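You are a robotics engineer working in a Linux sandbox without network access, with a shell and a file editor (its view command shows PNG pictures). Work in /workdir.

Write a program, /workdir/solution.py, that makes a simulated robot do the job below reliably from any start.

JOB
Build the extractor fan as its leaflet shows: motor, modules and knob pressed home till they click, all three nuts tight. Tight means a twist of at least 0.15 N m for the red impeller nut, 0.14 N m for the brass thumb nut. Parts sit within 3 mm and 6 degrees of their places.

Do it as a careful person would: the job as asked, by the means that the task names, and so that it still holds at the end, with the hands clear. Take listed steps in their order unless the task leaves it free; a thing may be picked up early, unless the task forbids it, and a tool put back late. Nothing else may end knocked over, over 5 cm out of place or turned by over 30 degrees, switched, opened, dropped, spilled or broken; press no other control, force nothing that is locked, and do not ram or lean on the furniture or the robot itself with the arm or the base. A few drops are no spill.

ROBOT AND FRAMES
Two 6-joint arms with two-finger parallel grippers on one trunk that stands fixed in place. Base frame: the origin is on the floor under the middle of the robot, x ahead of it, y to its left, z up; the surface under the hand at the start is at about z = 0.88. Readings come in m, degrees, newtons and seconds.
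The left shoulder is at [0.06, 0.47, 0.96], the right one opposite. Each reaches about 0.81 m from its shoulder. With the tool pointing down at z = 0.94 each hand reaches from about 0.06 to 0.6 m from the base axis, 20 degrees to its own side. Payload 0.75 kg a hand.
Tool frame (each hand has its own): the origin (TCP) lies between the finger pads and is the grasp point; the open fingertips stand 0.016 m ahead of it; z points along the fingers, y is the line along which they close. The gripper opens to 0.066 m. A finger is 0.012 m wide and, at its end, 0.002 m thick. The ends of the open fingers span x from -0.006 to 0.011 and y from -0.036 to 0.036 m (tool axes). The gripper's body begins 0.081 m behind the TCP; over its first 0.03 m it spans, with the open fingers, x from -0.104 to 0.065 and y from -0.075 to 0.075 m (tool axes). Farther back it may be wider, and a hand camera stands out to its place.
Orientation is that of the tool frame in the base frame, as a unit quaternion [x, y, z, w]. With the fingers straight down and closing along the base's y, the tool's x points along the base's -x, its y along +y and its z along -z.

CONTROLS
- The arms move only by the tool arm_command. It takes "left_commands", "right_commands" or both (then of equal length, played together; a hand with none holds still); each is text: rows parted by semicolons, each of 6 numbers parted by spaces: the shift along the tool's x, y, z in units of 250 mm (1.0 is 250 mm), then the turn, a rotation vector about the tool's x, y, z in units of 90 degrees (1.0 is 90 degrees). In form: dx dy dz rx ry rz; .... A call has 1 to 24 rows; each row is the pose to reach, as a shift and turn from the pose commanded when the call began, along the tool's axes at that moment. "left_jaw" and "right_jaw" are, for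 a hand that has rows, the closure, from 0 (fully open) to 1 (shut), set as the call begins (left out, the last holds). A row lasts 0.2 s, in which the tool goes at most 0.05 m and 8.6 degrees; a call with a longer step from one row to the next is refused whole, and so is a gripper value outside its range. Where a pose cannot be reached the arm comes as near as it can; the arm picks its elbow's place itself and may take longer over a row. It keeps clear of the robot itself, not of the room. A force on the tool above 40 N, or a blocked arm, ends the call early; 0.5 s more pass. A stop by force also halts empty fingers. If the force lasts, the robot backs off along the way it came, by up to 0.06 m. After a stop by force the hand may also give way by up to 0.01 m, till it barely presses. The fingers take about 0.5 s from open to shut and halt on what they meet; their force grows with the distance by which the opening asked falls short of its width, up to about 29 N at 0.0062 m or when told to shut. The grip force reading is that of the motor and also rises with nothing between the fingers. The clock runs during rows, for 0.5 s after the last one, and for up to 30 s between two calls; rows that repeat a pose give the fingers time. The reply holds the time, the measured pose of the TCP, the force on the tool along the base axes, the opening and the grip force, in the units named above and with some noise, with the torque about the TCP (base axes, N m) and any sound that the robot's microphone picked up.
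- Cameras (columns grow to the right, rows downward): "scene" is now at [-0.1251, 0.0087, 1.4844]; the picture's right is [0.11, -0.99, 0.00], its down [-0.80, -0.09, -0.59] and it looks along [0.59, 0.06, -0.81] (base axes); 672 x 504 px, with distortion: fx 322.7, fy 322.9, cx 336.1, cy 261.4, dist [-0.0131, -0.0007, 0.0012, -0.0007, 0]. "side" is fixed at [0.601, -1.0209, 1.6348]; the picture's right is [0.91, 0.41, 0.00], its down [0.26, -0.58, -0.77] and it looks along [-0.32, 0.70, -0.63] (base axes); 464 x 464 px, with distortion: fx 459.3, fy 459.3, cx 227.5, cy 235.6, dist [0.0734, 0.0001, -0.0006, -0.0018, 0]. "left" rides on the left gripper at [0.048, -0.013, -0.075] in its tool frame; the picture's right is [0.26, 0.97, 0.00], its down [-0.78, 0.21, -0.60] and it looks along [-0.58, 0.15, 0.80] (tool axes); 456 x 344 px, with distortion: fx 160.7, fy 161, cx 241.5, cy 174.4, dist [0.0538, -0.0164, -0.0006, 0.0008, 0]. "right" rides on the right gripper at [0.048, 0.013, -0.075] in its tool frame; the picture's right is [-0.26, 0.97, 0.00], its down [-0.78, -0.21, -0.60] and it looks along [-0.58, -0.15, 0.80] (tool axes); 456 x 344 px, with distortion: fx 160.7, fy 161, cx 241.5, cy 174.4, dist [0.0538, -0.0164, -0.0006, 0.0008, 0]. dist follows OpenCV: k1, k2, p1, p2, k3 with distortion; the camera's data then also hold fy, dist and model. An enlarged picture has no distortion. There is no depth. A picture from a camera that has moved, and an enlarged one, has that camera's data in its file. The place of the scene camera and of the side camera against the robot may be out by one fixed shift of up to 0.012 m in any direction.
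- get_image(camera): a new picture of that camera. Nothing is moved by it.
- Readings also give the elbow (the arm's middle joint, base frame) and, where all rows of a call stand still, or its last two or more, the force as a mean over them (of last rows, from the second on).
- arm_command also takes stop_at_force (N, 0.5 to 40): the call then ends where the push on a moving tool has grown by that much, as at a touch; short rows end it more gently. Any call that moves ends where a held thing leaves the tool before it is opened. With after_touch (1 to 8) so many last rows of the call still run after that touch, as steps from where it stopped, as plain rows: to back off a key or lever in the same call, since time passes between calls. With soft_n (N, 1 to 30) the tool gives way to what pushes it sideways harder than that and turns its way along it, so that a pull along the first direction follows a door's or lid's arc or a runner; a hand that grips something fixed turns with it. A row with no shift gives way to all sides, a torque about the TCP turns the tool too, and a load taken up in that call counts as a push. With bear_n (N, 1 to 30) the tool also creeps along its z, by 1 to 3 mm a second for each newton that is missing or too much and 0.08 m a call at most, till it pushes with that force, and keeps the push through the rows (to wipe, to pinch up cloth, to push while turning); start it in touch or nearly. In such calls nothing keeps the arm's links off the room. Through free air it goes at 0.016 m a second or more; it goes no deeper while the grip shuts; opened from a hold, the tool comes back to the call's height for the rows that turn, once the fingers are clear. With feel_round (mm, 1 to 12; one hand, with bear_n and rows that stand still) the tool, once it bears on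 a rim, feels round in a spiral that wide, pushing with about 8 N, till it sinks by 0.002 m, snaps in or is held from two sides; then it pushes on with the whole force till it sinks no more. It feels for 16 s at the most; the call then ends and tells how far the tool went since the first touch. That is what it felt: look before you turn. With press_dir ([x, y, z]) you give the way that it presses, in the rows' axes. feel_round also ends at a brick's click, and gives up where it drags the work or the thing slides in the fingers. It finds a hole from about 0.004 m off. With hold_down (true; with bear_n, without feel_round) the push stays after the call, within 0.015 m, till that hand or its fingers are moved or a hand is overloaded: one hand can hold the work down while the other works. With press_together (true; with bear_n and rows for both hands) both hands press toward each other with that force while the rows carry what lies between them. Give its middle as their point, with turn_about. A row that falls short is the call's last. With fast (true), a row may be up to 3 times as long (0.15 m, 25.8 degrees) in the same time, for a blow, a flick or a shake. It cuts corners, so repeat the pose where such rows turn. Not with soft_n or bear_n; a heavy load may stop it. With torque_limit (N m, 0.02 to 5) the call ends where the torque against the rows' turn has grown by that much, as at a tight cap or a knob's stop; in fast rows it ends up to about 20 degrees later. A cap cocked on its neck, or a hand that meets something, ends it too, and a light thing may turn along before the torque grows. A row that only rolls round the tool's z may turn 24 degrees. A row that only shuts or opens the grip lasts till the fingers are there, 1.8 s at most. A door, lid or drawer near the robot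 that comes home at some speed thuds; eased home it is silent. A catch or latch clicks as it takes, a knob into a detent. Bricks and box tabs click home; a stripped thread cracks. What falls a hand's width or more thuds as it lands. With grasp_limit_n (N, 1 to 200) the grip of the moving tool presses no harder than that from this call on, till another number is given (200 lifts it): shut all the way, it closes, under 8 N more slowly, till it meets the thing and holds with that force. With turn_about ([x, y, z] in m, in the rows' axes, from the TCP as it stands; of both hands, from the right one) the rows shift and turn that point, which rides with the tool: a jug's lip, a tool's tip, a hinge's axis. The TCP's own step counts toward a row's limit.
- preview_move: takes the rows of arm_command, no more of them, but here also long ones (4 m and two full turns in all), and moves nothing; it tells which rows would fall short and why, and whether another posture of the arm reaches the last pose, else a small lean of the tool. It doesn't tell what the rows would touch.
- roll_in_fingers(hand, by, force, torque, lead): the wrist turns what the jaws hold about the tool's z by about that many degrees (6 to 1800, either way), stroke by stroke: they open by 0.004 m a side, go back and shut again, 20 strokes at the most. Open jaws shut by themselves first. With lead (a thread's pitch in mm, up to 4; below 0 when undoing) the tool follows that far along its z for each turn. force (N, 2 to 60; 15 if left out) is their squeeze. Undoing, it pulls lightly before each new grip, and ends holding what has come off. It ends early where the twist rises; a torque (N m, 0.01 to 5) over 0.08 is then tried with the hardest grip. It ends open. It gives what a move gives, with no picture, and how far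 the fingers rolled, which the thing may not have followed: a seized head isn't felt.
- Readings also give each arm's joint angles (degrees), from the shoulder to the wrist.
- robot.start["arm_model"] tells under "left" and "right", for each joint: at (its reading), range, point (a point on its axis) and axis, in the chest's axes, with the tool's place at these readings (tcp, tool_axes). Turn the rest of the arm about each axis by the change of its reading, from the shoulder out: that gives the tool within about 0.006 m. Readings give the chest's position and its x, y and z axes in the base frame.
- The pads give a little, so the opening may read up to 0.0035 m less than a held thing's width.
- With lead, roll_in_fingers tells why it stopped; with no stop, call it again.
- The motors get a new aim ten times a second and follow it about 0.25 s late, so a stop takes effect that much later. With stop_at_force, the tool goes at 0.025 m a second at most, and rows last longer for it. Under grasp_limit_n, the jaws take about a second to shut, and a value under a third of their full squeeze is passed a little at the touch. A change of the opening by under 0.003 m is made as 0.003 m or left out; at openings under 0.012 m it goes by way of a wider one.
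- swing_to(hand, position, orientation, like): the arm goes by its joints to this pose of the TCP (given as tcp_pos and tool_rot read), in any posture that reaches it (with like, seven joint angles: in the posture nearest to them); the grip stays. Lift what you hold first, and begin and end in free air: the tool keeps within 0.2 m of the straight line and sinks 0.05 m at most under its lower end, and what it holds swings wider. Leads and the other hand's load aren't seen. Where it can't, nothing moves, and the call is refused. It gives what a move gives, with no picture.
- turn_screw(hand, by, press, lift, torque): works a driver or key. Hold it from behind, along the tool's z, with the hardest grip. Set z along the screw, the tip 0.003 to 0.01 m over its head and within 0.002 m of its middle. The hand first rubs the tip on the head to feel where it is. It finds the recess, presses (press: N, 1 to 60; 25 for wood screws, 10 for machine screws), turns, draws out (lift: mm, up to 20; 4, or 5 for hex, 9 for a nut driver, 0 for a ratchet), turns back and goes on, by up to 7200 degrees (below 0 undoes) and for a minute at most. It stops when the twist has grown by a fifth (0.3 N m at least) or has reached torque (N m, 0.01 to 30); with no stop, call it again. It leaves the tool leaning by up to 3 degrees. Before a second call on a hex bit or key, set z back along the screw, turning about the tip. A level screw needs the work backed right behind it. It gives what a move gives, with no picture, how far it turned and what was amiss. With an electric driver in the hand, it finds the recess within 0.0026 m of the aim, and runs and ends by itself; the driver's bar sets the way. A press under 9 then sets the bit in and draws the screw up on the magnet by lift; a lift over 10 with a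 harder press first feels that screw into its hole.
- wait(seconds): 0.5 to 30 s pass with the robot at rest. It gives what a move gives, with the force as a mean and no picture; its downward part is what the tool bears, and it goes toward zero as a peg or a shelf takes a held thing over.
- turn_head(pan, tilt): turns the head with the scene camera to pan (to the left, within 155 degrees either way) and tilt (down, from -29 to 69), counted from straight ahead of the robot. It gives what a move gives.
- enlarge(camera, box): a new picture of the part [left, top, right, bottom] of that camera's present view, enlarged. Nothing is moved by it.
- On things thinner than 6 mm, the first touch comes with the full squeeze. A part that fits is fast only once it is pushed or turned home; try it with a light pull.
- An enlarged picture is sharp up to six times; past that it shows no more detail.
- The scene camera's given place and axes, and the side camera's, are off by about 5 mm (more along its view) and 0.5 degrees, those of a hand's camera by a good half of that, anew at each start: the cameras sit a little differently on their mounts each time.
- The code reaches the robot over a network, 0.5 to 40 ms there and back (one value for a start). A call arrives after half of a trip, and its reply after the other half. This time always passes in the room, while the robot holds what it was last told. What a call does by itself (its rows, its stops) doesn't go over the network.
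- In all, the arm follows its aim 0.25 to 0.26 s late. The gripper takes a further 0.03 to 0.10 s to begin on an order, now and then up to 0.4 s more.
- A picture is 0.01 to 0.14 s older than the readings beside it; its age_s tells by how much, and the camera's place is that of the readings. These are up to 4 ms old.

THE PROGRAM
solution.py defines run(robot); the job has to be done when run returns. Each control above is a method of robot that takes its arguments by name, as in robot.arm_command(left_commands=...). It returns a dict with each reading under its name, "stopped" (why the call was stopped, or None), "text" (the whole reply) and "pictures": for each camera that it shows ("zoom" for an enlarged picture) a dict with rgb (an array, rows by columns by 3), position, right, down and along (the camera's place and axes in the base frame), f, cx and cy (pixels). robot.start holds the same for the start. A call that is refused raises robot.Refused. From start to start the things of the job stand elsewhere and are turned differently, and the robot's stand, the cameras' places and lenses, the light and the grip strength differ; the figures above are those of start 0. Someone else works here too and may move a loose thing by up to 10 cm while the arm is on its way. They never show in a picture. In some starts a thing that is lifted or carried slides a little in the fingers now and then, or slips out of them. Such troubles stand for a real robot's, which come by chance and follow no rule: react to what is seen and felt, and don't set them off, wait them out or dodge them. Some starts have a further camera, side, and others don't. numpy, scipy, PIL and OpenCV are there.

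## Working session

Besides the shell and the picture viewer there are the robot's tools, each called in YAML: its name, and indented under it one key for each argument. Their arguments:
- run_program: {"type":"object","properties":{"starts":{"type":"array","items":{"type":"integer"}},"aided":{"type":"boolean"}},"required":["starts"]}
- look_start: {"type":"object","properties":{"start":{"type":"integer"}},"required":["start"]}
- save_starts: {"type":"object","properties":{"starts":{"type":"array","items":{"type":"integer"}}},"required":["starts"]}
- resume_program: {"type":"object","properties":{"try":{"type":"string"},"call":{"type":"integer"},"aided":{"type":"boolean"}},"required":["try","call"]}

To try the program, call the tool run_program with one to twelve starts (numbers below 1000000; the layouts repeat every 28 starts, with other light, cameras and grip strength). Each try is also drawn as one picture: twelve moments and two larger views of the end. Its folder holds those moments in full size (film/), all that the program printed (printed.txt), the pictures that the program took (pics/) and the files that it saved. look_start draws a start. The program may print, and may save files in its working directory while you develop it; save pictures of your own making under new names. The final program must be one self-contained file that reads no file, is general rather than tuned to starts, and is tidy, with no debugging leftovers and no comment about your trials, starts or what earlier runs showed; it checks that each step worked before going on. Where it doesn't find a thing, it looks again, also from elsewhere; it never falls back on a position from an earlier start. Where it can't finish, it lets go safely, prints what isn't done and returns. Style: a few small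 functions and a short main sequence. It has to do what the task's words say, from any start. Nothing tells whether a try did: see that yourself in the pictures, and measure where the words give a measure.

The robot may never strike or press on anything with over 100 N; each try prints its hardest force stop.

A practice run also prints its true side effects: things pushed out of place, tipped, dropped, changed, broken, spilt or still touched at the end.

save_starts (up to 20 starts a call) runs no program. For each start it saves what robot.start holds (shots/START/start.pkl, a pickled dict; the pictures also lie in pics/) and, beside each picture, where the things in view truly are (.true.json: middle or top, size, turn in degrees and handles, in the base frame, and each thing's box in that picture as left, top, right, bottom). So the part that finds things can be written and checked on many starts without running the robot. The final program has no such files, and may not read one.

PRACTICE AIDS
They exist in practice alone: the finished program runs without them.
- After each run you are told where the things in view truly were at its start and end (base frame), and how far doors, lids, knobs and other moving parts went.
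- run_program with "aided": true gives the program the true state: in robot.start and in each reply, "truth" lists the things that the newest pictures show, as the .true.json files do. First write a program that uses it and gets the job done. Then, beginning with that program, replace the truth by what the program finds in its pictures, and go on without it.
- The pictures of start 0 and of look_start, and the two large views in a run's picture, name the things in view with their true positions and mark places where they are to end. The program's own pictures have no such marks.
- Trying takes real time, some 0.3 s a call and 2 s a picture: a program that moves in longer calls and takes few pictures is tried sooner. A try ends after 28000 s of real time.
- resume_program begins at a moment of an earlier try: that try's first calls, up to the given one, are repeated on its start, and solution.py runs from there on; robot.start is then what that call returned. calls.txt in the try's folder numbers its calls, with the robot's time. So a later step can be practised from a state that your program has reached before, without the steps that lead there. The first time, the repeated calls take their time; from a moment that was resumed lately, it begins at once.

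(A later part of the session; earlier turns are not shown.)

```bash
cd /workdir && cat src/m_job.py src/l_nuts.py src/h_room.py
```

```text
# ---------------------------------------------------------------- the job

def get_ready(rig):
    """Finds the board and the housing, calibrates both arms and finds the parts."""
    for arm in rig.arms:
        if rig.board is None:
            arm.follow([folded(arm)])
    park(rig)
    find_board(rig)
    find_housing(rig)
    for arm in rig.arms:
        if not arm.calibrated:
            calibrate(arm)
    park(rig)
    find_board(rig)
    survey(rig)
    seek(rig, rig.parts)


def shift_part(arm, part, grip, tool, place):
    pick(arm, part, grip, tool)
    set_down(arm, place)


def secure(rig):
    """Takes what might roll off the board away from its edge."""
    survey(rig)
    for part in rig.parts:
        if part.T is not None and may_roll_off(rig, part, part.T):
            inspect(rig, part)
            move = plan_move(rig, part, part.centre, 0.04)
            if move:
                shift_part(*move)


def make_way(rig, part):
    """Moves a neighbour aside, drags the part and slides the housing, as far as the part or its place is hard to reach."""
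    aside = None if part.mounted else plan_aside(rig, part)
    if aside:
        shift_part(*aside)
    for _ in range(3):
        move = None if part.mounted else plan_drag(rig, part)
        if move is None:
            break
        drag(*move)
        inspect(rig, part)
    for _ in range(5):
        move = plan_slide(rig, part)
        if move is None:
            break
        arm, grip, goal, in_way = move
        aside = next(filter(None, (plan_move(rig, other, goal[:3, 3], 0.125 + other.radius) for other in in_way)), None)
        if aside:
            shift_part(*aside)
        else:
            slide(arm, grip, goal)


def fetch(rig, part):
    """Gets a part into a hand that can put it home, if need be by way of stopovers. Gives that arm."""
    for _ in range(5):
        move = plan(rig, part)
        if move is None:
            break
        arm, grip, tool, stopover = move
        pick(arm, part, grip, tool)
        if stopover is None:
            return arm
        set_down(arm, stopover)
    raise Trouble(f"there is no way to bring the {part.name} home")


def mount(rig, part):
    """Finds a part and brings it home, from wherever it is."""
    seek(rig, [part])
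    if part.T is None:
        part.T = rig.housing.T @ part.home
    inspect(rig, part)
    if part.mounted and not part.fixing:
        return
    make_way(rig, part)
    arm = approach(rig, part, part.grips[:1]) if part.mounted else fetch(rig, part)
    if part.fixing == "thread":
        if arm.held:
            start_thread(arm)
        return screw(arm, part)
    insert(arm)
    if not part.fixing:
        inspect(rig, part)
    if not (part.mounted or rig.clicks > rig.clicks_due):
        raise Trouble(f"the {part.name} does not go home")


def build_on(rig, part):
    """Adds a part to the fan, once all that came before it sits fast."""
    if not (part.fixing == "click" and rig.clicks > rig.clicks_due):
        survey(rig)
        if part.name != "red nut":
            reseat(rig)
        mount(rig, part)
    part.T, part.mounted, part.done = rig.housing.T @ part.home, True, True
    if part is rig.cover:
        rig.close_housing()


def let_go(arm):
    """Frees the hand: what it holds is left where it has clicked in, or else set down on the board."""
    rig, part = arm.rig, arm.held
    if part and arm.gap < arm.grip.width / 4:
        part.T, arm.held = None, None
    elif part and rig.clicks > rig.clicks_due:
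        release(arm, arm.grip)
        part.mounted = True
    elif part:
        part.T, terrain = arm.T @ arm.load, Terrain(rig)
        places = stopovers(rig, part, terrain)
        cost = grip_costs(arm, part, arm.grip, places, terrain)[0] + 5 * norm(places[:, :2, 3] - part.T[:2, 3], axis=1)
        set_down(arm, places[cost.argmin()] if np.isfinite(cost).any() else arm.taken_from)
    else:
        arm.stay(3, arm.gap + 7 * MM)


def persist(rig, step, *arguments, tries=10):
    """Does a step; after each mishap it frees the hands and starts that step anew."""
    for left in reversed(range(tries)):
        try:
            return step(rig, *arguments)
        except Trouble as trouble:
            print(f"{trouble}; trying again" if left else trouble)
            for arm in rig.arms:
                for k in range(4):
                    with suppress(Trouble):
                        if arm.held or k == 0:
                            let_go(arm)
            if not left or any(arm.held for arm in rig.arms):
                raise


def run(robot):
    rig = Rig(robot)
    try:
        persist(rig, get_ready, tries=3)
        with suppress(Trouble):
            persist(rig, secure, tries=3)
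        for part in rig.parts:
            persist(rig, build_on, part)
        persist(rig, reseat, tries=2)
        print("The fan is built.")
    except Trouble:
        print("Not done:", ", ".join(part.name for part in rig.parts if not part.done) or "a part has come loose")
    with suppress(Trouble):
        persist(rig, park, tries=3)
# ---------------------------------------------------------------- nuts

STROKE = 150  # the wrist rolls this far either way
LIGHT_GRIP, TURNING_GRIP, FULL_GRIP = 9, 20, 200
THREAD = 7 * MM


def roll(arm, degrees, step=22, about=np.eye(4), **options):
    """Turns the tool about the z of a frame that rides with it; tells whether it got there."""
    count = int(abs(degrees) / step) + 1
    aims = [arm.aim @ about @ pose(rot(Z * degrees * (k + 1) / count)) @ inv(about) for k in range(count)]
    return all(arm.command(aims[k:k + 24], **options) for k in range(0, count, 24))


def centre_over(arm, point):
    """Puts the tool upright on a point, without rolling it."""
    for _ in range(6):
        goal = pose(rot(swing(arm.T[:3, 2], -Z)) @ arm.T[:3, :3], point)
        if arm.miss(goal, Grip.DEPTH * MM * Z, 0.4) < 0.9:
            break
        arm.line(goal, learn=0.4)


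def look_at_nut(arm, nut):
    """Finds how high on its thread the nut is."""
    rig = arm.rig
    rig.doubt_housing(4, 2)
    home = look_at_housing(arm) @ nut.home
    nut.T = shift((nut.T - home)[2, 3] * Z) @ home
    view = arm.view(nut.centre + (nut.corners - nut.centre) * 1.6)
    fit = register([view], nut.shape, nut.T, leeway(0.3, np.array([0.5, 0.5, 2])), others=rig.others(nut))
    if fit.score < 0.35:
        raise Trouble(f"the {nut.name} is not on its thread")
    nut.T = fit.T
    return (nut.T - home)[2, 3]


def regrip(arm, nut, force):
    """Lets go of the nut, rolls the wrist back and grips again. Gives the nut's height on its thread."""
    grip = nut.grips[0]
    arm.stay(3, grip.ajar + 3 * MM)
    centre_over(arm, apply(nut.T, grip.point) + Grip.DEPTH * MM * Z)
    roll(arm, -STROKE - arm.q[5])
    height = look_at_nut(arm, nut)
    centre_over(arm, apply(nut.T, grip.point) + Grip.DEPTH * MM * Z)
    arm.stay(6, 0, grasp_limit_n=force)
    return height


def start_thread(arm):
    """Sets the held nut on the tip of its thread and gives it a first, gentle turn about its own axis."""
    nut, tool = arm.held, hover(arm)
    arm.line(shift((THREAD - 2 * MM) * Z) @ tool, 0.05)
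    arm.stay(2, 0, grasp_limit_n=LIGHT_GRIP)
    for _ in range(2):
        arm.bear(2)
    roll(arm, max(arm.q[5] - STROKE, -120), 8, arm.load, torque_limit=0.1)
    nut.T, nut.mounted, arm.held = shift(THREAD * Z) @ tool @ arm.load, True, None


def press_by_nut(arm):
    """Lifts the loose motor a little by the nut in the fingers, and presses it home anew."""
    tool = arm.T
    arm.stay(2, 0, grasp_limit_n=FULL_GRIP)
    arm.line(shift(4 * MM * Z) @ tool, 0.1)
    arm.line(tool, 0.1)
    press(arm, arm.rig.clicks_due)
    arm.line(arm.T)


def tighten(arm, nut):
    """Twists the nut on in small steps; tells whether it got tight."""
    regrip(arm, nut, FULL_GRIP)
    arm.bear(8)
    twists, tight = [], False
    while arm.q[5] < STROKE and arm.gap > nut.grips[0].width - 3 * MM and not tight:
        roll(arm, 8, 2.1)
        twists.append(arm.reading("moment")[2])
        tight = twists[-1] > 0.42 or sum(twist > 0.22 for twist in twists[-8:]) >= 3
    arm.line(arm.T)
    return tight


def screw(arm, nut):
    """Runs a nut down its thread, stroke by stroke, and tightens it."""
    rig, stops, on_motor = arm.rig, 0, nut.name == "red nut"
    for _ in range(18):
        near = regrip(arm, nut, TURNING_GRIP) < 2 * MM
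        if on_motor and rig.clicks < rig.clicks_due:
            press_by_nut(arm)
            continue
        arm.bear(2 if on_motor else 4)
        stops = 0 if roll(arm, 2 * STROKE, 8 if near or stops else 22, torque_limit=0.09) else stops + 1
        arm.line(arm.T)
        if stops > (not near) and tighten(arm, nut):
            arm.stay(3, nut.grips[0].opening)
            if look_at_nut(arm, nut) < 3 * MM:
                return release(arm, nut.grips[0])
    raise Trouble(f"the {nut.name} does not get tight")


def reseat(rig):
    """If something was heard to pop out, presses on what is mounted till it has clicked in again."""
    for part in rig.mounted[::-1]:
        with suppress(Trouble):
            if rig.clicks < rig.clicks_due and part.name == "red nut":
                screw(approach(rig, part, part.grips[:1]), part)
            elif rig.clicks < rig.clicks_due and part.fixing == "click":
                grips = [grip for a in (0, 90) for grip in leaning((0, 0, part.top / MM + 8), a, part.straddle / MM)]
                press_on_top(approach(rig, part, grips), part, rig.clicks_due)
    if rig.clicks < rig.clicks_due:
        raise Trouble("something has popped out and does not click in again")


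# ---------------------------------------------------------------- free space

COUNTER, BOARD = 0.880, 0.889
BOARD_SHAPE = Shape(6).box(110, 380, -9, 0)
# What stands round the board: x from, x to, y from, y to (from the board's middle) and height.
TOPS = ((-0.14, 0.6, -0.9, 0.385, COUNTER), (-0.11, 0.11, -0.38, 0.38, BOARD))
FLAT_CLUTTER = ((0.130, 0.182, -0.140, 0.060, 0.897), (0.130, 0.188, -0.234, -0.186, 0.892),
                (0.122, 0.175, -0.425, -0.286, 0.922))
MUG = ((0.131, 0.193, 0.143, 0.167, 0.976), (0.139, 0.185, 0.132, 0.178, 0.976), (0.150, 0.174, 0.124, 0.186, 0.976))
STERILISER = ((0.202, 0.6, -0.17, 0.066, 0.922), (0.238, 0.6, -0.17, 0.066, 0.945), (0.285, 0.6, -0.195, 0, 0.91))
CLEANER = ((0.178, 0.6, -0.46, -0.241, 0.932), (0.185, 0.6, -0.46, -0.33, 0.95), (0.22, 0.6, -0.46, -0.239, 1.0))
DISPENSER = ((0.235, 0.6, 0.13, 0.40, 1.11), (0.183, 0.24, 0.28, 0.326, 1.06))
TALL_CLUTTER = (*MUG, *STERILISER, *CLEANER, *DISPENSER, (0.06, 0.6, -0.9, -0.48, 1.15), (0.34, 0.6, -0.9, 0.9, 1.40))
LEAFLET = ((-0.1, 0.12, -0.6, 0, 0.885), *((x, 0.06, -0.6, 0, 1.063 + 1.73 * x) for x in np.arange(-0.1, 0.05, 0.006)))
BARE, TIGHT, CLOSE, ROOMY, WIDE, HIGH = range(6)


class Terrain:
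    """The height of everything on the counter but for some parts, with several margins."""

    CELL = 2 * MM
    CORNER, SIZE = np.array([-0.1, -0.9]), np.array([500, 900])
    MARGINS = {CLOSE: (1, 1), ROOMY: (3, 2.5), WIDE: (6, 10), HIGH: (10, 22)}  # cells sideways, millimetres upward

    def __init__(self, rig, *left_out):
        heights = self.with_boxes(np.full(self.SIZE, COUNTER - 0.02, np.float32), rig.board, *TOPS)
        for part in (rig.housing, *rig.parts):
            if part.T is not None and part not in (*left_out, *(arm.held for arm in rig.arms)):
                points = apply(part.T, part.skin)
                np.maximum.at(heights, tuple(self.cells(points).T), points[:, 2].astype(np.float32))
        crowded = self.with_boxes(self.with_boxes(heights, rig.leaflet, *LEAFLET), rig.board, *TALL_CLUTTER)
        self.maps = [np.maximum(cv2.erode(each, np.ones((3, 3))), each - 6 * MM) for each in (heights, crowded)]
        heights = self.with_boxes(crowded, rig.board, *FLAT_CLUTTER)
        for n, up in self.MARGINS.values():
            self.maps.append(cv2.dilate(heights, cv2.getStructuringElement(cv2.MORPH_ELLIPSE, (2 * n + 1,) * 2)) + up * MM)

    def with_boxes(self, heights, frame, *boxes):
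        for x0, x1, y0, y1, top in boxes:
            outline = self.cells(apply(frame, np.array([[x0, y0, 0], [x1, y0, 0], [x1, y1, 0], [x0, y1, 0]])))
            heights = np.maximum(heights, cv2.fillConvexPoly(np.zeros_like(heights), outline[:, ::-1].copy(), top))
        return heights

    def cells(self, points):
        return np.clip(np.rint((points[..., :2] - self.CORNER) / self.CELL), 0, self.SIZE - 1).astype(np.int32)

    def lack(self, poses, points, margin):
        """For each pose, how much higher it would have to be to keep the points clear."""
        lacks = []
        for chunk in np.array_split(poses.astype(np.float32), len(poses) // 500 + 1):
            placed = points.astype(np.float32) @ chunk[:, :3, :3].transpose(0, 2, 1) + chunk[:, None, :3, 3]
            cells = self.cells(placed)
            lacks.append((self.maps[margin][cells[..., 0], cells[..., 1]] - placed[..., 2]).max(1, initial=-1))
        return np.concatenate(lacks)

    def in_sight(self, points, eyes):
        """For each eye, which of the points nothing hides from it."""
        ways, clear = unit(eyes[:, None] - points), True
        for distance in np.arange(0.004, 0.15, 0.004):
            cells = self.cells(points + distance * ways)
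            clear &= self.maps[CLOSE][cells[..., 0], cells[..., 1]] < points[:, 2] + distance * ways[..., 2]
        return clear

    def admits(self, poses, gap, margin):
        """Which poses of the tool are free; the hand's body gets a wider margin than the fingers."""
        tips, body = gripper_points(round(gap, 3))
        free = np.ones(len(poses), bool)
        wider = margin + (margin != TIGHT)
        for points, level in ((body[::23], wider), (tips[::11], margin), (body, wider), (tips, margin)):
            if free.any():
                free[free] = self.lack(poses[free], points, level) < 0
        return free


def travel(arm, goal, **options):
    """Goes to a pose, high enough to pass over what lies between."""
    chain, start, end = arm.chain, arm.q, arm.chain.joints(goal)
    poses = np.array([chain.tool(q) for q in np.linspace(start, end, int(abs(end - start).max() / 2.5) + 3)])
    poses[:, :3, 3] = np.linspace(poses[0, :3, 3], goal[:3, 3], len(poses))
    points = np.vstack(gripper_points(round(max(arm.gap, options.get("gap", 0)), 2)))
    if arm.held:
        points = np.vstack([points, apply(arm.load, arm.held.coarse)])
    lack = Terrain(arm.rig).lack(poses, points, HIGH)
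    height = max((poses[:, 2, 3] + lack)[lack > 0], default=0)

    def raised(T, share=1.0):
        return chain.joints(chain.reaching(shift(Z * max(height - T[2, 3], 0) * share) @ T))

    shares = np.linspace(0, 1, 5)
    path = [raised(poses[0], s) for s in shares] + [raised(T) for T in poses] + [raised(goal, s) for s in shares[::-1]]
    arm.trim = arm.trim / 2
    if not arm.follow(path, learn=0.3, **options):
        raise Trouble(f"the {arm.side} arm was stopped on its way")


def folded(arm):
    return np.array([-40 if arm.side == "left" else 40, -42, 103, 0, 112, 0])


def park(rig, but=None):
    """Folds the arms back, out of each other's way and out of the head's view."""
    for arm in rig.arms:
        if arm is not but and abs(arm.q - folded(arm)).max() > 8:
            travel(arm, arm.chain.tool(folded(arm)))


def tool_turn(yaw, lean=0, towards=0):
    """The fingers point down, turned by yaw, and then lean out in the direction towards."""
    return rot(-lean * toward(towards + 90)) @ rot(Z * yaw) @ DOWN


def vantages(arm, target, distances):
    """Poses from which the hand's camera sees a point, just ahead of the fingers."""
    out = heading(target - arm.chain.shoulder)
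    turns = [tool_turn(out + yaw, lean, out + aside) for yaw in range(-150, 151, 30)
             for lean, aside in ((0, 0), (15, 0), (20, -60), (20, 60), (30, 0), (35, -30), (35, 30), (45, 0), (15, 180))]
    poses = np.array([pose(turn, target - turn[:, 2] * d) for turn in turns for d in distances])
    return poses[arm.chain.margin(poses) > 4]


def calibrate(arm):
    """Learns the camera's place from the fingers, and the joints' offsets from a few views of the housing."""
    rig, sightings = arm.rig, 0
    poses = vantages(arm, apply(rig.housing.T, 0.02 * Z), (0.12, 0.16, 0.2))
    poses = poses[poses[:, 2, 3] > BOARD + 0.125]
    park(rig, arm)
    for k in range(4):
        joints = arm.chain.joints(poses)
        spreads = [rig.effects(T[:3, 3], arm, q) @ rig.doubt / np.repeat([[0.15], [0.6 * MM]], 3, 0) for T, q in zip(poses, joints)]
        worth = [np.linalg.slogdet(s @ s.T + np.eye(6))[1] for s in spreads] - abs(joints - arm.q).max(1) / 80
        travel(arm, poses[np.argmax(worth)], gap=WIDEST)
        if k == 0:
            find_mount(arm)
            take_tint(rig, arm.blank(), arm.view())
        sightings += rig.sight_housing([arm.view(rig.housing.corners)], arm) is not None
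    if sightings < 3:
        raise Trouble(f"the {arm.side} camera does not show the housing")
    arm.calibrated = True


def find_mount(arm):
    fingers = finger_shape(arm.gap)
    view = arm.view(apply(arm.T, fingers.edges[fingers.edges[:, 2] > -0.025, :3]))
    view.screens = []
    fit = register([view], fingers, view.tool, leeway(0.3, 2.5), view.eye, keep=5)
    if fit.score < 0.35:
        raise Trouble(f"the {arm.side} camera does not show the fingers")
    arm.mount = inv(fit.T) @ view.camera
```

```bash
cd /workdir && cat src/f_arm.py src/g_rig.py src/e_kin.py; cat dev/shim.py dev/env.py dev/build.py dev/simplan.py
```

```text
# ---------------------------------------------------------------- the arms

class Arm:
    """One arm. Its poses are true ones: the motors' readings with the joints' offsets added."""

    SOFTNESS = np.array([0.28, 0.38, 0.25, 0.7, 0.65, 2.0])  # degrees for each N m

    def __init__(self, rig, side):
        self.rig, self.side = rig, side
        self.chain = Chain(rig.reply["arm_model"][side], np.array(rig.reply["chest position"]))
        self.given_mount = inv(self.read) @ View(rig.reply["pictures"][side]).given
        self.mount = self.given_mount
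        self.offsets, self.calibrated = np.zeros(6), False
        self.trim = np.zeros(6)
        self.aim, self.trust = self.read, 1
        self.held, self.grip, self.taken_from = None, None, None

    def reading(self, name):
        return np.array(self.rig.reply[f"{self.side}_{name}"])

    @property
    def read(self):
        return pose(Rotation.from_quat(self.reading("tool_rot")).as_matrix(), self.reading("tcp_pos"))

    @property
    def q(self):
        return self.chain.joints(self.read) + self.offsets

    @property
    def T(self):
        return self.chain.tool(self.q)

    @property
    def load(self):
        """The pose of the held part in the tool's frame."""
        return inv(self.grip.T)

    @property
    def gap(self):
        return float(self.reading("finger_gap"))

    def track_aim(self, known):
        """The commanded pose is not reported, but shows in the motors' torque."""
        points, axes, _ = self.chain.frames(self.q)
        torque = np.r_[(axes[:3] * np.cross(points[4] - points[:3], self.reading("wrist_force"))).sum(1),
                       axes[3:] @ self.reading("moment")]
        self.trust = min(self.trust + 1, 8) if known else 1
        self.aim = between(self.aim, self.chain.tool(self.q - self.offsets - self.SOFTNESS * torque), 1 / self.trust)

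    def command(self, aims, gap=None, **options):
        """Sends one call whose rows are these commanded poses; tells whether it ran to its end."""
        steps = [inv(self.aim) @ T for T in aims]
        rows = [" ".join(f"{v:.5f}" for v in [*(D[:3, 3] / 0.25), *(rotvec(D) / 90)]) for D in steps]
        options[f"{self.side}_commands"] = ";".join(rows)
        if gap is not None:
            options[f"{self.side}_jaw"] = float(np.clip(1 - gap / WIDEST, 0, 1))
        reply = self.rig.call("arm_command", **options)
        ended = not reply["stopped"] and "out of reach" not in reply["text"]
        self.aim = aims[-1]
        self.track_aim(ended and not options.keys() & {"bear_n", "soft_n"})
        return ended

    def stay(self, rows, gap=None, **options):
        return self.command([self.aim] * rows, gap, **options)

    def slack(self):
        """Degrees by which the aim of a joint must lead it, either way, to overcome its friction."""
        load = norm(self.chain.frames(self.q)[0][4, :2] - self.chain.shoulder[:2])
        return np.array([[-0.07, -0.3 - 2.2 * load, -0.3, -0.06, -0.2, -0.05], [0.07, 0.35 + load, 0.25, 0.06, 0.2, 0.05]])

    def follow(self, path, pace=1.0, rest=1, learn=0.0, **options):
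        """Goes through a list of joint angles; with learn, that share of the error is made up for from then on."""
        if path[-1][4] < 6:
            raise Trouble(f"the {self.side} wrist can't bend that way")
        at, slack = self.q, self.slack()
        aims = [self.chain.joints(self.aim) + self.offsets]
        lead = np.clip(aims[0] - at - self.trim, *slack * 0.6)
        for q in path:
            moving = abs(q - at) > 0.08
            lead = np.where(moving, np.where(q > at, slack[1], slack[0]), lead)
            at = np.where(moving, q, at)
            aims.append(q + lead + self.trim)
        rows = [self.chain.tool(q - self.offsets) for q in self.paced(aims, pace)]
        rows += rows[-1:] * rest
        for chunk in np.array_split(rows, (len(rows) - 1) // 24 + 1):
            if not self.command(chunk, **options):
                return False
        self.trim = self.trim + learn * np.clip(path[-1] - self.q, -1, 1)
        return True

    def paced(self, aims, pace):
        """Evenly spaced rows along a path of joint aims."""
        fine = np.vstack([np.linspace(a, b, int(abs(b - a).max() / 2) + 2)[1:] for a, b in zip(aims, aims[1:])])
        fine = np.vstack([aims[0], fine])
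        poses = [self.chain.tool(q) for q in fine]
        steps = [max(norm(B[:3, 3] - A[:3, 3]) / 0.038, norm(rotvec(inv(A) @ B)) / 7.2) for A, B in zip(poses, poses[1:])]
        clock = np.r_[0, np.cumsum(steps)] / pace
        times = np.linspace(0, clock[-1], int(clock[-1]) + 2)[1:]
        return list(np.column_stack([np.interp(times, clock, column) for column in fine.T]))

    def straight(self, T):
        """Joint angles along the straight way to a pose."""
        start = self.T
        n = int(max(norm(T[:3, 3] - start[:3, 3]) / (6 * MM), norm(rotvec(inv(start) @ T)) / 4)) + 1
        return [self.chain.joints(between(start, T, (k + 1) / n)) for k in range(n)]

    def line(self, T, pace=0.35, **options):
        return self.follow(self.straight(T), pace, **options)

    def bear(self, force):
        """Leans straight down with about that force; the shoulder is left ready to follow what gives way."""
        points, axes, T = self.chain.frames(self.q)
        lead = self.SOFTNESS * (axes * np.cross(T[:3, 3] - points, -force * Z)).sum(1)
        lead[1] += self.slack()[1, 1]
        goal = self.chain.tool(self.q + lead - self.offsets)
        self.command([between(self.aim, goal, share) for share in (*np.linspace(0, 1, 3 + int(force / 8))[1:], 1)])

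    def glide(self, point, by):
        """Takes the load off and moves a point sideways, while friction holds the shoulder and so the height."""
        weights = np.array([0.1, 0.1, 1, 1 / MM, 1 / MM, 1 / MM])
        jacobian = self.chain.jacobian(self.q, point) * [1, 0, 1, 1, 1, 1] * weights[:, None]
        step = np.linalg.solve(jacobian.T @ jacobian + 0.05 * np.eye(6), jacobian.T @ (np.r_[0, 0, 0, by] * weights))
        step += self.slack()[1] * np.clip(step / 0.3, -1, 1)
        start = self.q - self.offsets + [0, 0.15, 0, 0, 0, 0]
        aims = [self.chain.tool(start + step * share) for share in (0, 0, 0.25, 0.5, 0.75, 1)]
        self.command([between(self.aim, aims[0], 0.5), *aims])

    def miss(self, T, point, height=0.5):
        """Millimetres by which a point of the tool's frame is off its place in a pose; the turn counts a little."""
        off = (apply(self.T, point) - apply(T, point)) / MM
        return norm([*off[:2], height * off[2], 0.5 * norm(rotvec(inv(self.T) @ T))])

    def settle(self, T, back, within, point=FINGERTIP * MM * Z, height=0.5, tries=4):
        """Comes to a pose, and anew from a step back, till it is met well enough."""
        for k in range(tries):
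            if k:
                self.line(shift(back) @ T, rest=0)
            self.line(T, 0.15, learn=0.5)
            if self.miss(T, point, height) < within:
                break

    def view(self, points=None):
        """A picture of the hand's camera; with points, an enlarged one that takes them in."""
        picture = self.rig.picture(self.side, self.blank(), points)
        view = View(picture, screens=[(finger_shape(self.gap), np.eye(4))])
        view.q, view.tint = self.chain.joints(view.given @ inv(self.given_mount)), self.blank().tint
        return self.placed(view)

    def placed(self, view):
        view.tool = self.chain.tool(view.q + self.offsets)
        view.camera = view.tool @ self.mount
        view.screens = [(view.screens[0][0], view.tool)]
        return view

    def blank(self):
        """The camera where it is now, for telling where things would show."""
        view = self.rig.lenses[self.side]
        view.camera = self.T @ self.mount
        return view


# ---------------------------------------------------------------- the robot and what it knows of itself

class Trouble(Exception):
    """A step went wrong."""


class Rig:
    """The robot, with one running estimate of its joints' offsets, its head's error and the housing's place."""

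    def __init__(self, robot):
        self.robot, self.reply = robot, robot.start
        self.lenses = {name: View(picture) for name, picture in robot.start["pictures"].items()}
        self.arms = [Arm(self, "left"), Arm(self, "right")]
        self.housing, self.parts = open_housing(), fan_parts()
        self.cover = next(part for part in self.parts if part.name == "cover")
        self.board, self.leaflet = None, None
        self.clicks = 0
        joints = [0.8, 1.0, 1.0, 1.8, 1.5, 2.0]
        self.doubt = np.diag([*joints, *joints, 0.5, 0.5, 0.5, 8 * MM, 8 * MM, 8 * MM, 0, 0, 0])

    def call(self, name, **options):
        try:
            reply = getattr(self.robot, name)(**options)
        except self.robot.Refused as refusal:
            raise Trouble(f"{name} was refused: {refusal}") from None
        sounds = " ".join(line for line in reply["text"].splitlines() if line.startswith("heard"))
        self.clicks += sounds.count("snap") - sounds.count("pop")
        if "left_tcp_pos" in reply:
            self.reply = reply
        return reply

    def picture(self, camera, lens, points=None):
        if points is None:
            return self.call("get_image", camera=camera)["pictures"][camera]
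        uv = lens.project(points)
        half = lens.size / 2 * np.clip((np.ptp(uv, axis=0) / lens.size).max() * 1.1, 0.16, 0.99)
        middle = np.clip((uv.min(0) + uv.max(0)) / 2, half, lens.size - half)
        box = [int(v) for v in (*(middle - half), *(middle + half))]
        return self.call("enlarge", camera=camera, box=box)["pictures"]["zoom"]

    def view(self, points=None):
        """A picture of the scene camera; with points, an enlarged one that takes them in."""
        lens = self.lenses["scene"]
        view = View(self.picture("scene", lens, points), lens.camera)
        view.tint = lens.tint
        return view

    def others(self, *left_out):
        """The shapes and poses of the things that may hide another."""
        for arm in self.arms:
            if arm.held:
                arm.held.T = arm.T @ arm.load
        return [(p.shape, p.T) for p in (self.housing, *self.parts) if p.T is not None and p not in left_out]

    @property
    def mounted(self):
        return [part for part in self.parts if part.mounted and part.T is not None]

    @property
    def clicks_due(self):
        return sum(part.done and part.fixing == "click" for part in self.parts)

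    def move_housing(self, T):
        for part in self.mounted:
            part.T = T @ inv(self.housing.T) @ part.T
        self.housing.T = T

    def close_housing(self):
        """From now on the cover, and all that is under it, counts as the housing."""
        for part in self.mounted:
            part.T = None
        T, self.housing = self.housing.T, closed_housing()
        self.housing.T = T

    def doubt_housing(self, turn, move):
        """The housing may have shifted by so many degrees and millimetres."""
        spread = self.doubt @ self.doubt.T + np.diag(np.r_[np.zeros(18), turn, move * MM, move * MM] ** 2)
        self.doubt = np.linalg.cholesky(spread)

    def effects(self, eye, arm=None, q=None):
        """How each unknown shifts the housing as a camera at eye sees it."""
        effects = np.zeros((6, 21))
        if arm:
            first = 6 * self.arms.index(arm)
            effects[:, first:first + 6] = -arm.chain.jacobian(q, eye)
        else:
            effects[:, 12:18] = -np.eye(6)
        effects[:, 18] = [*Z, *np.radians(np.cross(Z, eye - self.housing.T[:3, 3]))]
        effects[3:5, 19:] = np.eye(2)
        return effects

    def sight_housing(self, views, arm=None, least=0.45):
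        """Fits the housing in a camera's views and learns from it. Gives its pose as that camera sees it."""
        eye, before = views[0].eye.copy(), views[0].camera
        effects = self.effects(eye, arm, views[0].q + arm.offsets if arm else None)
        spread = np.hstack([effects @ self.doubt, leeway(0.15, 0.6) if arm else leeway(0.03, 1.0)])
        fit = register(views, self.housing.shape, self.housing.T, spread, eye, self.others(self.housing))
        if fit.score < least or fit.count < 60:
            return None
        change = self.doubt @ fit.z[:21]
        self.doubt = self.doubt @ np.linalg.cholesky(inv(fit.information)[:21, :21])
        for each, offsets in zip(self.arms, change[:12].reshape(2, 6)):
            each.offsets = each.offsets + offsets
        head = self.lenses["scene"]
        head.camera = nudged(head.camera, head.eye, change[12:18])
        self.move_housing(nudged(self.housing.T, self.housing.T[:3, 3], np.r_[0, 0, change[18:], 0]))
        for view in views:
            view.camera = arm.placed(view).camera if arm else head.camera
        return views[0].camera @ inv(before) @ fit.T


# ---------------------------------------------------------------- arm kinematics

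TOOL_AXES = np.array([[0.0, 0, 1], [0, 1, 0], [-1, 0, 0]])


class Chain:
    """The six joints of an arm: waist, shoulder, elbow, forearm roll, wrist pitch and wrist roll."""

    LOW = np.array([-170, -80, 32, -120, 14, -168])
    HIGH = np.array([170, 62, 160, 120, 122, 168])

    def __init__(self, model, chest):
        points = np.array(model["point"]) + chest
        self.shoulder = points[1]
        self.upper = norm(points[3] - points[1])
        self.fore = norm(points[5] - points[3])
        self.hand = norm(np.array(model["tcp"]) + chest - points[5])
        self.crook = 90 - np.degrees(np.arcsin((points[3] - points[1])[2] / self.upper)) - model["at"][1]

    def frames(self, q):
        """A point on each joint's axis, the axes, and the pose of the tool."""
        links = (0 * X, self.upper * rot(self.crook * Y) @ Z, self.fore * X, 0 * X, self.hand * X, 0 * X)
        turn, at, points, axes = np.eye(3), self.shoulder, [], []
        for axis, value, link in zip((Z, Y, Y, X, Y, X), q - [0, 0, 90, 0, 0, 0], links):
            points.append(at)
            axes.append(turn @ axis)
            turn = turn @ rot(axis * value)
            at = at + turn @ link
        return np.array(points), np.array(axes), pose(turn @ TOOL_AXES, at)

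    def tool(self, q):
        return self.frames(q)[2]

    def jacobian(self, q, point=None):
        """Degrees of turn and metres of travel at the point, for a degree of each joint."""
        points, axes, T = self.frames(q)
        point = T[:3, 3] if point is None else point
        return np.hstack([axes, np.radians(np.cross(axes, point - points))]).T

    def joints(self, T):
        """The joint angles for one pose or a stack of poses; out of reach, the arm is stretched."""
        w = T[..., :3, 3] - self.hand * T[..., :3, 2] - self.shoulder
        waist, span = np.arctan2(w[..., 1], w[..., 0]), norm(w, axis=-1)
        rise = np.arcsin(w[..., 2] / span)
        a, b = self.upper, self.fore
< truncated lines 318-326 >
...    return q + np.array([0, -1, 1, 0, 0, 0]) * self.crook

    def margin(self, T):
        """Degrees by which the joints stay inside their useful range."""
        q = self.joints(T)
        return np.minimum(q - self.LOW, self.HIGH - q).min(-1)

    def reaching(self, T):
        """The pose, leaned towards the shoulder as far as it takes to get there."""
        axis = toward(heading(T[:3, 3] - self.shoulder) - 90)
        poses = np.array([turn_about(T[:3, 3], axis * lean) @ T for lean in range(0, 50, 2)])
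        q = self.joints(poses)
        return poses[np.argmax((q[:, 2] > self.LOW[2] - 4) & (q[:, 4] < self.HIGH[4]))]


"""Development helpers: truth -> poses, logging, checkpoints."""
from fan import *
import fan, pickle, glob, os, sys, time
from rec import Rec
NAMES={'grey duct ring':'duct ring','fan motor':'motor','black impeller':'impeller','red impeller nut':'red nut','green humidity module':'humidity module','yellow capacitor':'capacitor','blue timer module':'timer module','fan cover':'cover','brass thumb nut':'brass nut','blue timer knob':'knob','fan housing':'housing'}
_log=None
def log(*a):
    global _log
    if _log is None: _log=open('log.txt','a')
    print(*a,file=_log,flush=True)
def from_truth(rig,tr=None):
    tr=tr or rig.robot.start['truth']
    free=[rig.housing,*rig.parts]
    for t in tr:
        if t['name']=='fan parts board': rig.board=shift([*t['centre'][:2],BOARD])
        p=next((p for p in free if p.name==NAMES.get(t['name'])),None)
        if p:
            free.remove(p);R=rot(Z*t['yaw'])@rot(X*t['tilt']*(t['tilt']>60));p.T=pose(R,t['centre']-R@p.middle)
    rig.housing.T[2,3]=BOARD
def save(rig,tag=''):
    r=rig.robot;rig.robot=None
    pickle.dump(rig,open(f'ck_{r.n+getattr(rig,"base",0):04d}{tag}.pkl','wb'));rig.robot=r
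def restore(robot,path):
    rig=pickle.load(open(path,'rb'));rig.robot=robot;rig.reply=robot.start;rig.base=int(os.path.basename(path)[3:7]);rig.__dict__.setdefault('clicks',0);rig.__dict__.setdefault('leaflet',rig.board@shift(-0.405*Y))
    h,ps=(closed_housing if rig.parts[7].mounted else open_housing)(),fan_parts()
    for old,new in zip([rig.housing,*rig.parts],[h,*ps]):
        old.__dict__.update({k:v for k,v in new.__dict__.items() if k not in('T','mounted','votes','done')});old.__dict__.setdefault('votes',0)
    return rig
def mm(v): return np.round(np.asarray(v)*1e3,1)
def off(A,B):
    "B relative to A: mm, deg"
    D=inv(A)@B;return '%s mm %s deg'%(mm(D[:3,3]),rotvec(D).round(1))
_vinit=View.__init__
def _init(s,picture,*a,**k): _vinit(s,picture,*a,**k);s.src=picture
def _get(s): return {k:v for k,v in s.__dict__.items() if k not in('rgb','dx','dy','_fields')}
def _set(s,d): _vinit(s,d['src']);s.__dict__.update(d)
View.__init__,View.__getstate__,View.__setstate__=_init,_get,_set
class Replay:
    class Refused(Exception): pass
    def __init__(s,run):
        import rec
        s.d,s.log=rec.load(run);s.n=0;s.pics={n:f for n,f,*_ in rec.shots(run)}
        s.start=dict(s.log[0][3]);s.start['pictures']={c:rec.picture(f'{s.d}/pics/000_{c}.png') for c in s.start['pictures']} if os.path.exists(s.d+'/pics/000_scene.png') else {}
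    def __getattr__(s,name):
        import rec
        def call(**kw):
            s.n+=1;n,nm,k,r,t=s.log[s.n];assert nm==name,(s.n,nm,name)
            r=dict(r)
            if r.get('pictures'): r['pictures']={c:rec.picture(s.pics[n]) for c in r['pictures']}
            return r
        return call
FITS=[]
def keep_fits(store=None):
    "records every register() call"
    plain=fan.register
    def register(views,shape,T,spread,pivot=None,others=(),**k):
        args=pickle.dumps((views,shape,T,spread,pivot,list(others),k));F=plain(views,shape,T,spread,pivot,others,**k)
        FITS.append((args,F.T,F.score))
        if store: pickle.dump((args,F.T,F.score),open(store%len(FITS),'wb'))
        return F
    fan.register=register
def trace(pictures=False):
    "logs the main steps"
    class Last: fit=None;colour=0;merits=[]
    def keep(name,put):
        f=getattr(fan,name)
        def g(*a,**k):
            r=f(*a,**k);put(r);return r
        setattr(fan,name,g)
    keep('register',lambda r:setattr(Last,'fit',r));keep('colour_match',lambda r:setattr(Last,'colour',r));keep('merit',Last.merits.append)
    keep('look_from_above',lambda r:Last.merits.clear())
    tw=[];rl=fan.roll
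    def roll(arm,deg,*a,**k):
        r=rl(arm,deg,*a,**k)
        tw.append(arm.reading('moment')[2]) if deg==8 else tw.clear()
        return r
    fan.roll=roll
    def wrap_(name,after):
        f=getattr(fan,name)
        def g(*a,**k):
            rig=getattr(a[0],'rig',a[0]);pre='%s'
            try: r=f(*a,**k)
            except Trouble as e:
                if not getattr(e,'logged',0): log('#%d %.0f'%(num(rig),rig.reply['clock']),'TROUBLE',name,e,'%.2f'%Last.fit.score if Last.fit else '')
                e.logged=1;raise
            t=after(r,*a,**k)
            if t is not None: log('#%d %.0f'%(num(rig),rig.reply['clock']),name,t)
            return r
        setattr(fan,name,g);globals()[name]=g
    wrap_('look_at',lambda r,arm,part:'%s %s %.2f c%.2f n=%d at %s up %s'%(arm.side[0],part.name,Last.fit.score,Last.colour,Last.fit.count,mm(part.centre),part.T[:3,2].round(2)))
    def lih(r,arm):
        N=inv(arm.grip.nominal);return '%.2f n=%d gap %.1f %s'%(Last.fit.score,Last.fit.count,arm.gap*1e3,off(N,arm.held.aligned(arm.load,N)))
    wrap_('look_in_hand',lih)
    at=Grip.at
    def at2(s,T):
        g=at(s,T);g.nominal=getattr(s,'nominal',s.T);return g
    Grip.at=at2
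    wrap_('height_above',lambda r,arm,tool:'%s'%mm((arm.T@arm.load-tool@arm.load)[:3,3]))
    wrap_('dip_in',lambda r,arm,tool,k:'%s'%mm((r-tool)[:2,3]))
    wrap_('plan',lambda r,rig,part,*a:r and '%s: %s lean %d h %.0f q %s stop %s'%(part.name,r[0].side,r[1].lean,r[1].point[2]*1e3,r[0].chain.joints(r[2]).round(),r[3] is not None and mm(r[3][:3,3])))
    wrap_('plan_slide',lambda r,rig,part:r and '%s: %s lean %d %s'%(part.name,r[0].side,r[1].lean,off(rig.housing.T,r[2])))
    wrap_('plan_aside',lambda r,rig,part:r and '%s: %s'%(part.name,r[1].name))
    wrap_('plan_move',lambda r,rig,part,*a:r and '%s: %s lean %d to %s up %s'%(part.name,r[0].side,r[2].lean,mm(r[4][:3,3]),r[4][:3,2].round(1)))
    wrap_('slide',lambda r,arm,grip,goal:off(goal,arm.rig.housing.T))
    wrap_('take_hold',lambda r,arm,part,*a:'gap %.1f'%(arm.gap*1e3))
    wrap_('place_seen',lambda r,arm:'%.2f %s'%(Last.fit.score,off(r,arm.held.aligned(arm.T@arm.load,r))))
    wrap_('enter',lambda r,arm,*a:'')
    wrap_('insert',lambda r,arm:'clicks %d'%arm.rig.clicks)
    wrap_('press',lambda r,arm,f,*a:'%d %s at %s F %s clicks %d'%(f,a,mm(arm.T[:3,3]),arm.reading('wrist_force').round(),arm.rig.clicks))
    wrap_('regrip',lambda r,arm,nut,f:'h %.1f sc %.2f gap %.1f clicks %d %s'%(r*1e3,Last.fit.score,arm.gap*1e3,arm.rig.clicks,truth_of(arm.rig,nut.name+',housing')))
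    wrap_('tighten',lambda r,arm,nut:'%s %s'%(r,np.array(tw)))
    def pt(rig,part):
        if part.T is None: return part.name+' none'
        ts=[t for t in rig.truth if NAMES.get(t['name'])==part.name];t=min(ts,key=lambda t:norm(t['centre']-part.centre)) if ts else None
        return '%s %s up %s v%.1f'%(part.name,mm(part.centre).astype(int),part.T[:3,2].round(2),part.votes)+(' err %s t%d'%(mm(part.centre-t['centre']).round().astype(int),t['tilt']) if t else '')
    wrap_('locate',lambda r,rig,look,views,part:'%s %s'%(r,pt(rig,part)))
    wrap_('recognise',lambda r,rig,view,part,p:log('   rec %s %.2f'%(part.name,r[0])))
    wrap_('inspect',lambda r,rig,part:'%s m%d %s'%(pt(rig,part),part.mounted,np.round([Last.merits[0],max(Last.merits[1:],default=0)],2)))
    wrap_('has_moved',lambda r,rig,part:part.name if r else None)
    wrap_('look_from_above',lambda r,rig,t,p,*a:'%s at %s q %s'%(r.side,mm(p.mean(0)).astype(int),r.q.round()))
    wrap_('let_go',lambda r,arm:None)
    def ck(r,rig,*a): save(rig);return 'DONE '+(a[0].name if a else '')+' real %.0f cpu %.0f'%(time.time()-rig.robot._t0,time.process_time())
    wrap_('get_ready',ck);wrap_('build_on',ck)
    for n in 'reseat mount survey set_down travel look_at_housing screw start_thread press_on_top'.split(): wrap_(n,lambda r,*a,**k:None)
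    old=Rig.sight_housing
    def sh(s,views,arm=None,**k):
        H=s.housing.T;T=old(s,views,arm,**k)
        log('   housing',arm and arm.side,T is not None and '%.2f n=%d %s'%(Last.fit.score,Last.fit.count,off(H,T)));return T
    Rig.sight_housing=sh
    st=Arm.settle
    def settle(s,T,*a,**k):
        n=s.rig.robot.n;m=mm((s.T-T)[:3,3]);st(s,T,*a,**k);log('   settle',mm((s.T-T)[:3,3]),'in',s.rig.robot.n-n)
    Arm.settle=settle
    call=Rig.call
    def rc(s,name,**k):
        r=call(s,name,**k);s.truth=r.get('truth') or getattr(s,'truth',[]);t=[l[:110] for l in r['text'].splitlines() if l.startswith(('heard','stopped')) or 'out of reach' in l]
        if t: log('#%d'%num(s),'  >',t)
        return r
    Rig.call=rc
def num(rig): return rig.robot.n+getattr(rig,'base',0)
def orient(rig,part):
    "lying or tilted parts: pose from a scene zoom near the true place"
    c=part.centre;v=rig.view(c+np.array([[1,1,1],[-1,-1,-1],[1,-1,0],[-1,1,0]])*part.radius*1.3)
    hyp=[rot(Z*a)@rot(X*t) for a in range(0,360,20) for t in((90,) if part.lying else(0,35))]
    F=max((register([v],part.shape,pose(R,c-R@part.middle),leeway(8,np.array([4,4,1.5])),others=rig.others(part),keep=1) for R in hyp),key=lambda f:f.score)
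    part.T=F.T;check_ends(v,part,rig.others(part));log('orient',part.name,'%.2f'%F.score,part.T[:3,2].round(2),'votes %.2f'%part.votes)
def begin(robot):
    robot=Rec(robot);rig=Rig(robot);from_truth(rig);trace()
    for a in rig.arms: park(a)
    tr=robot.get_image(camera='scene')['truth']
    tr=tr+[t for t in robot.start['truth'] if 'centre' in t and not any(norm(np.subtract(t['centre'],u['centre']))<.004 for u in tr if 'centre' in u)]
    from_truth(rig,tr)
    rig.doubt_housing(2,10);rig.sight_housing([rig.view(rig.housing.corners)])
    for a in rig.arms: calibrate(a);park(a)
    for t in tr:
        for p in rig.parts:
            if p.T is not None and t['name'] in NAMES and norm(p.centre-t['centre'])<1e-3 and t['tilt']>15:
                p.lying=t['tilt']>60;orient(rig,p)
    save(rig);return rig
def note(rig,tag=''):
    r=rig.reply;log('  >',tag,'#%d'%(rig.robot.n+getattr(rig,'base',0)),[l for l in r['text'].splitlines() if not l.startswith(('left_','right_','chest','head','clock','left joints','right joints','stops so far'))])
def truth_of(rig,name):
    r=rig.reply;return ' '.join('%s%s y%d t%d'%(n[:5],mm(t['centre']).astype(int),t['yaw'],t['tilt']) for n in name.split(',') for t in r.get('truth',[]) if NAMES.get(t['name'])==n)
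def run_views(run,ck):
    "{call: placed View} for the hand pictures of a run, with the calibration of a checkpoint"
    import rec
    rig=pickle.load(open(glob.glob(f'/workdir/runs/{ck}')[0],'rb'));out={}
    for n,f,last,r,kw in rec.shots(glob.glob(f'/workdir/runs/{run}*')[0]):
        if kw['camera'] in('left','right'):
            def make(f=f,last=last,kw=kw):
                arm=rig.arms[kw['camera']=='right'];v=View(rec.picture(f),screens=[(finger_shape(last[arm.side+'_finger_gap']),np.eye(4))])
                v.q=arm.chain.joints(v.given@inv(arm.given_mount));return arm.placed(v)
            out[n]=make
    return rig,out

def whole(robot,ck=None,tries=4):
    "the whole job with logs; from a checkpoint if one is given"
    fan.persist.__kwdefaults__["tries"]=tries
    robot=Rec(robot);trace();fan.print=lambda *a:(log('PRINT',*a),0 if 'again' in str(a[0]) else print(*a))
    if ck:
        rig=restore(robot,glob.glob('/workdir/runs/'+ck)[0]);fan.Rig=lambda r:rig;fan.get_ready=lambda rig:None
        b=fan.build_on;fan.build_on=lambda rig,part:part.done or b(rig,part)
    try: fan.run(robot)
    except Exception:
        import traceback;log(traceback.format_exc());print('CRASH',traceback.format_exc()[-150:])
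import sys; sys.path.insert(0,'/workdir/dev')
import build; build.load()
from fan import *
import fan
from rec import *; from vis import *
import time
np.set_printoptions(suppress=True,precision=2,linewidth=160)
import glob,sys
def build():
    s=''.join(open(f).read() for f in sorted(glob.glob('/workdir/src/*.py'))).rstrip()+'\n'
    return s
def load():
    import types,os
    path='/workdir/dev/fan.py'; s=build()
    if not os.path.exists(path) or open(path).read()!=s: open(path,'w').write(s)
if __name__=='__main__': load()
"offline plan of the whole job: mosaic starts (28..41) or checkpoints data/cks/readyNN.pkl"
import sys;exec(open('/workdir/dev/mosaic.py').read())
import shim
MISSING={20:{'red nut':(0.737,-0.195,0.88)}}
def load_rig(s):
    if not os.path.exists(f'/workdir/data/cks/ready{s}.pkl'): return ref_rig(s)
    os.system(f'cp /workdir/data/cks/ready{s}.pkl /tmp/ck_0000_{s}.pkl')
    class R: start=None
    reply=pickle.load(open(f'/tmp/ck_0000_{s}.pkl','rb')).reply;rig=shim.restore(R,f'/tmp/ck_0000_{s}.pkl');rig.reply=reply
    if s<21:
        pic=pickle.load(open('/workdir/data/boards.pkl','rb'))[s][0];rig.view=lambda:View(pic,rig.lenses['scene'].camera);fan.find_board(rig);del rig.view
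    for p in rig.parts:
        if p.name in MISSING.get(s,{}): p.T=shift(MISSING[s][p.name])
    if s==25: p=rig.parts[-1];p.T=shift([0.228,-0.497,0.89]-p.centre)@p.T
    return rig
out=[]
def slide(arm,grip,goal):
    rig=arm.rig;out.append('[%s %s %d]'%(arm.side[0],mm((goal-rig.housing.T)[:2,3]).astype(int),rotvec(goal@inv(rig.housing.T))[2].round()));rig.move_housing(goal)
def pick(arm,part,grip,tool):
    c=room_costs(Terrain(arm.rig,part),tool[None],grip)[0];e=arm.chain.joints(tool)[2]
    out.append(('{%s}'%part.name[:4] if part is not p else '')+'%s%d%s%s'%(arm.side[0],grip.lean,'!' if c>4 else '','e%d'%e if e<45 else ''));arm.part=part
def set_down(arm,T): arm.part.T=T
def drag(arm,part,turn,way): out.append('<drag %s e%d lean %d>'%(arm.side[0],arm.chain.joints(tip_on(part.summit,turn))[2],angle(turn[:,2],-Z)));part.T=shift(way)@part.T
fan.drag=drag
fan.slide,fan.pick,fan.set_down,fan.survey,fan.inspect=slide,pick,set_down,lambda *a:0,lambda *a:0
if __name__=='__main__':
  for s in map(int,sys.argv[1:]):
    rig=load_rig(s);out.clear();t0=time.time();p=None;fan.secure(rig)
    for p in rig.parts:
        if p.T is None: out.append('| '+p.name[:4]+'?');continue
        out.append('| '+p.name[:4]+('_' if p.T[2,2]<.5 else '')+':')
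        for k in range(2):
            try:
                fan.make_way(rig,p);arm=fan.fetch(rig,p);out.append('%.2f'%norm(((rig.housing.T@p.home)[:3,3]-arm.chain.shoulder)[:2]));break
            except Trouble as e:
                holds,first,_=holds_now(rig,p,Terrain(rig,p));out.append('FAIL first %.1f last %.1f'%(first.min(),home_costs(rig,p,holds,rig.housing.T[None]).min()))
        p.mounted=p.done=True;p.T=rig.housing.T@p.home
        if p.name=='cover': rig.close_housing()
    print(s,'%.0fs'%(time.time()-t0),' '.join(' '.join(out).split()),flush=True)
```

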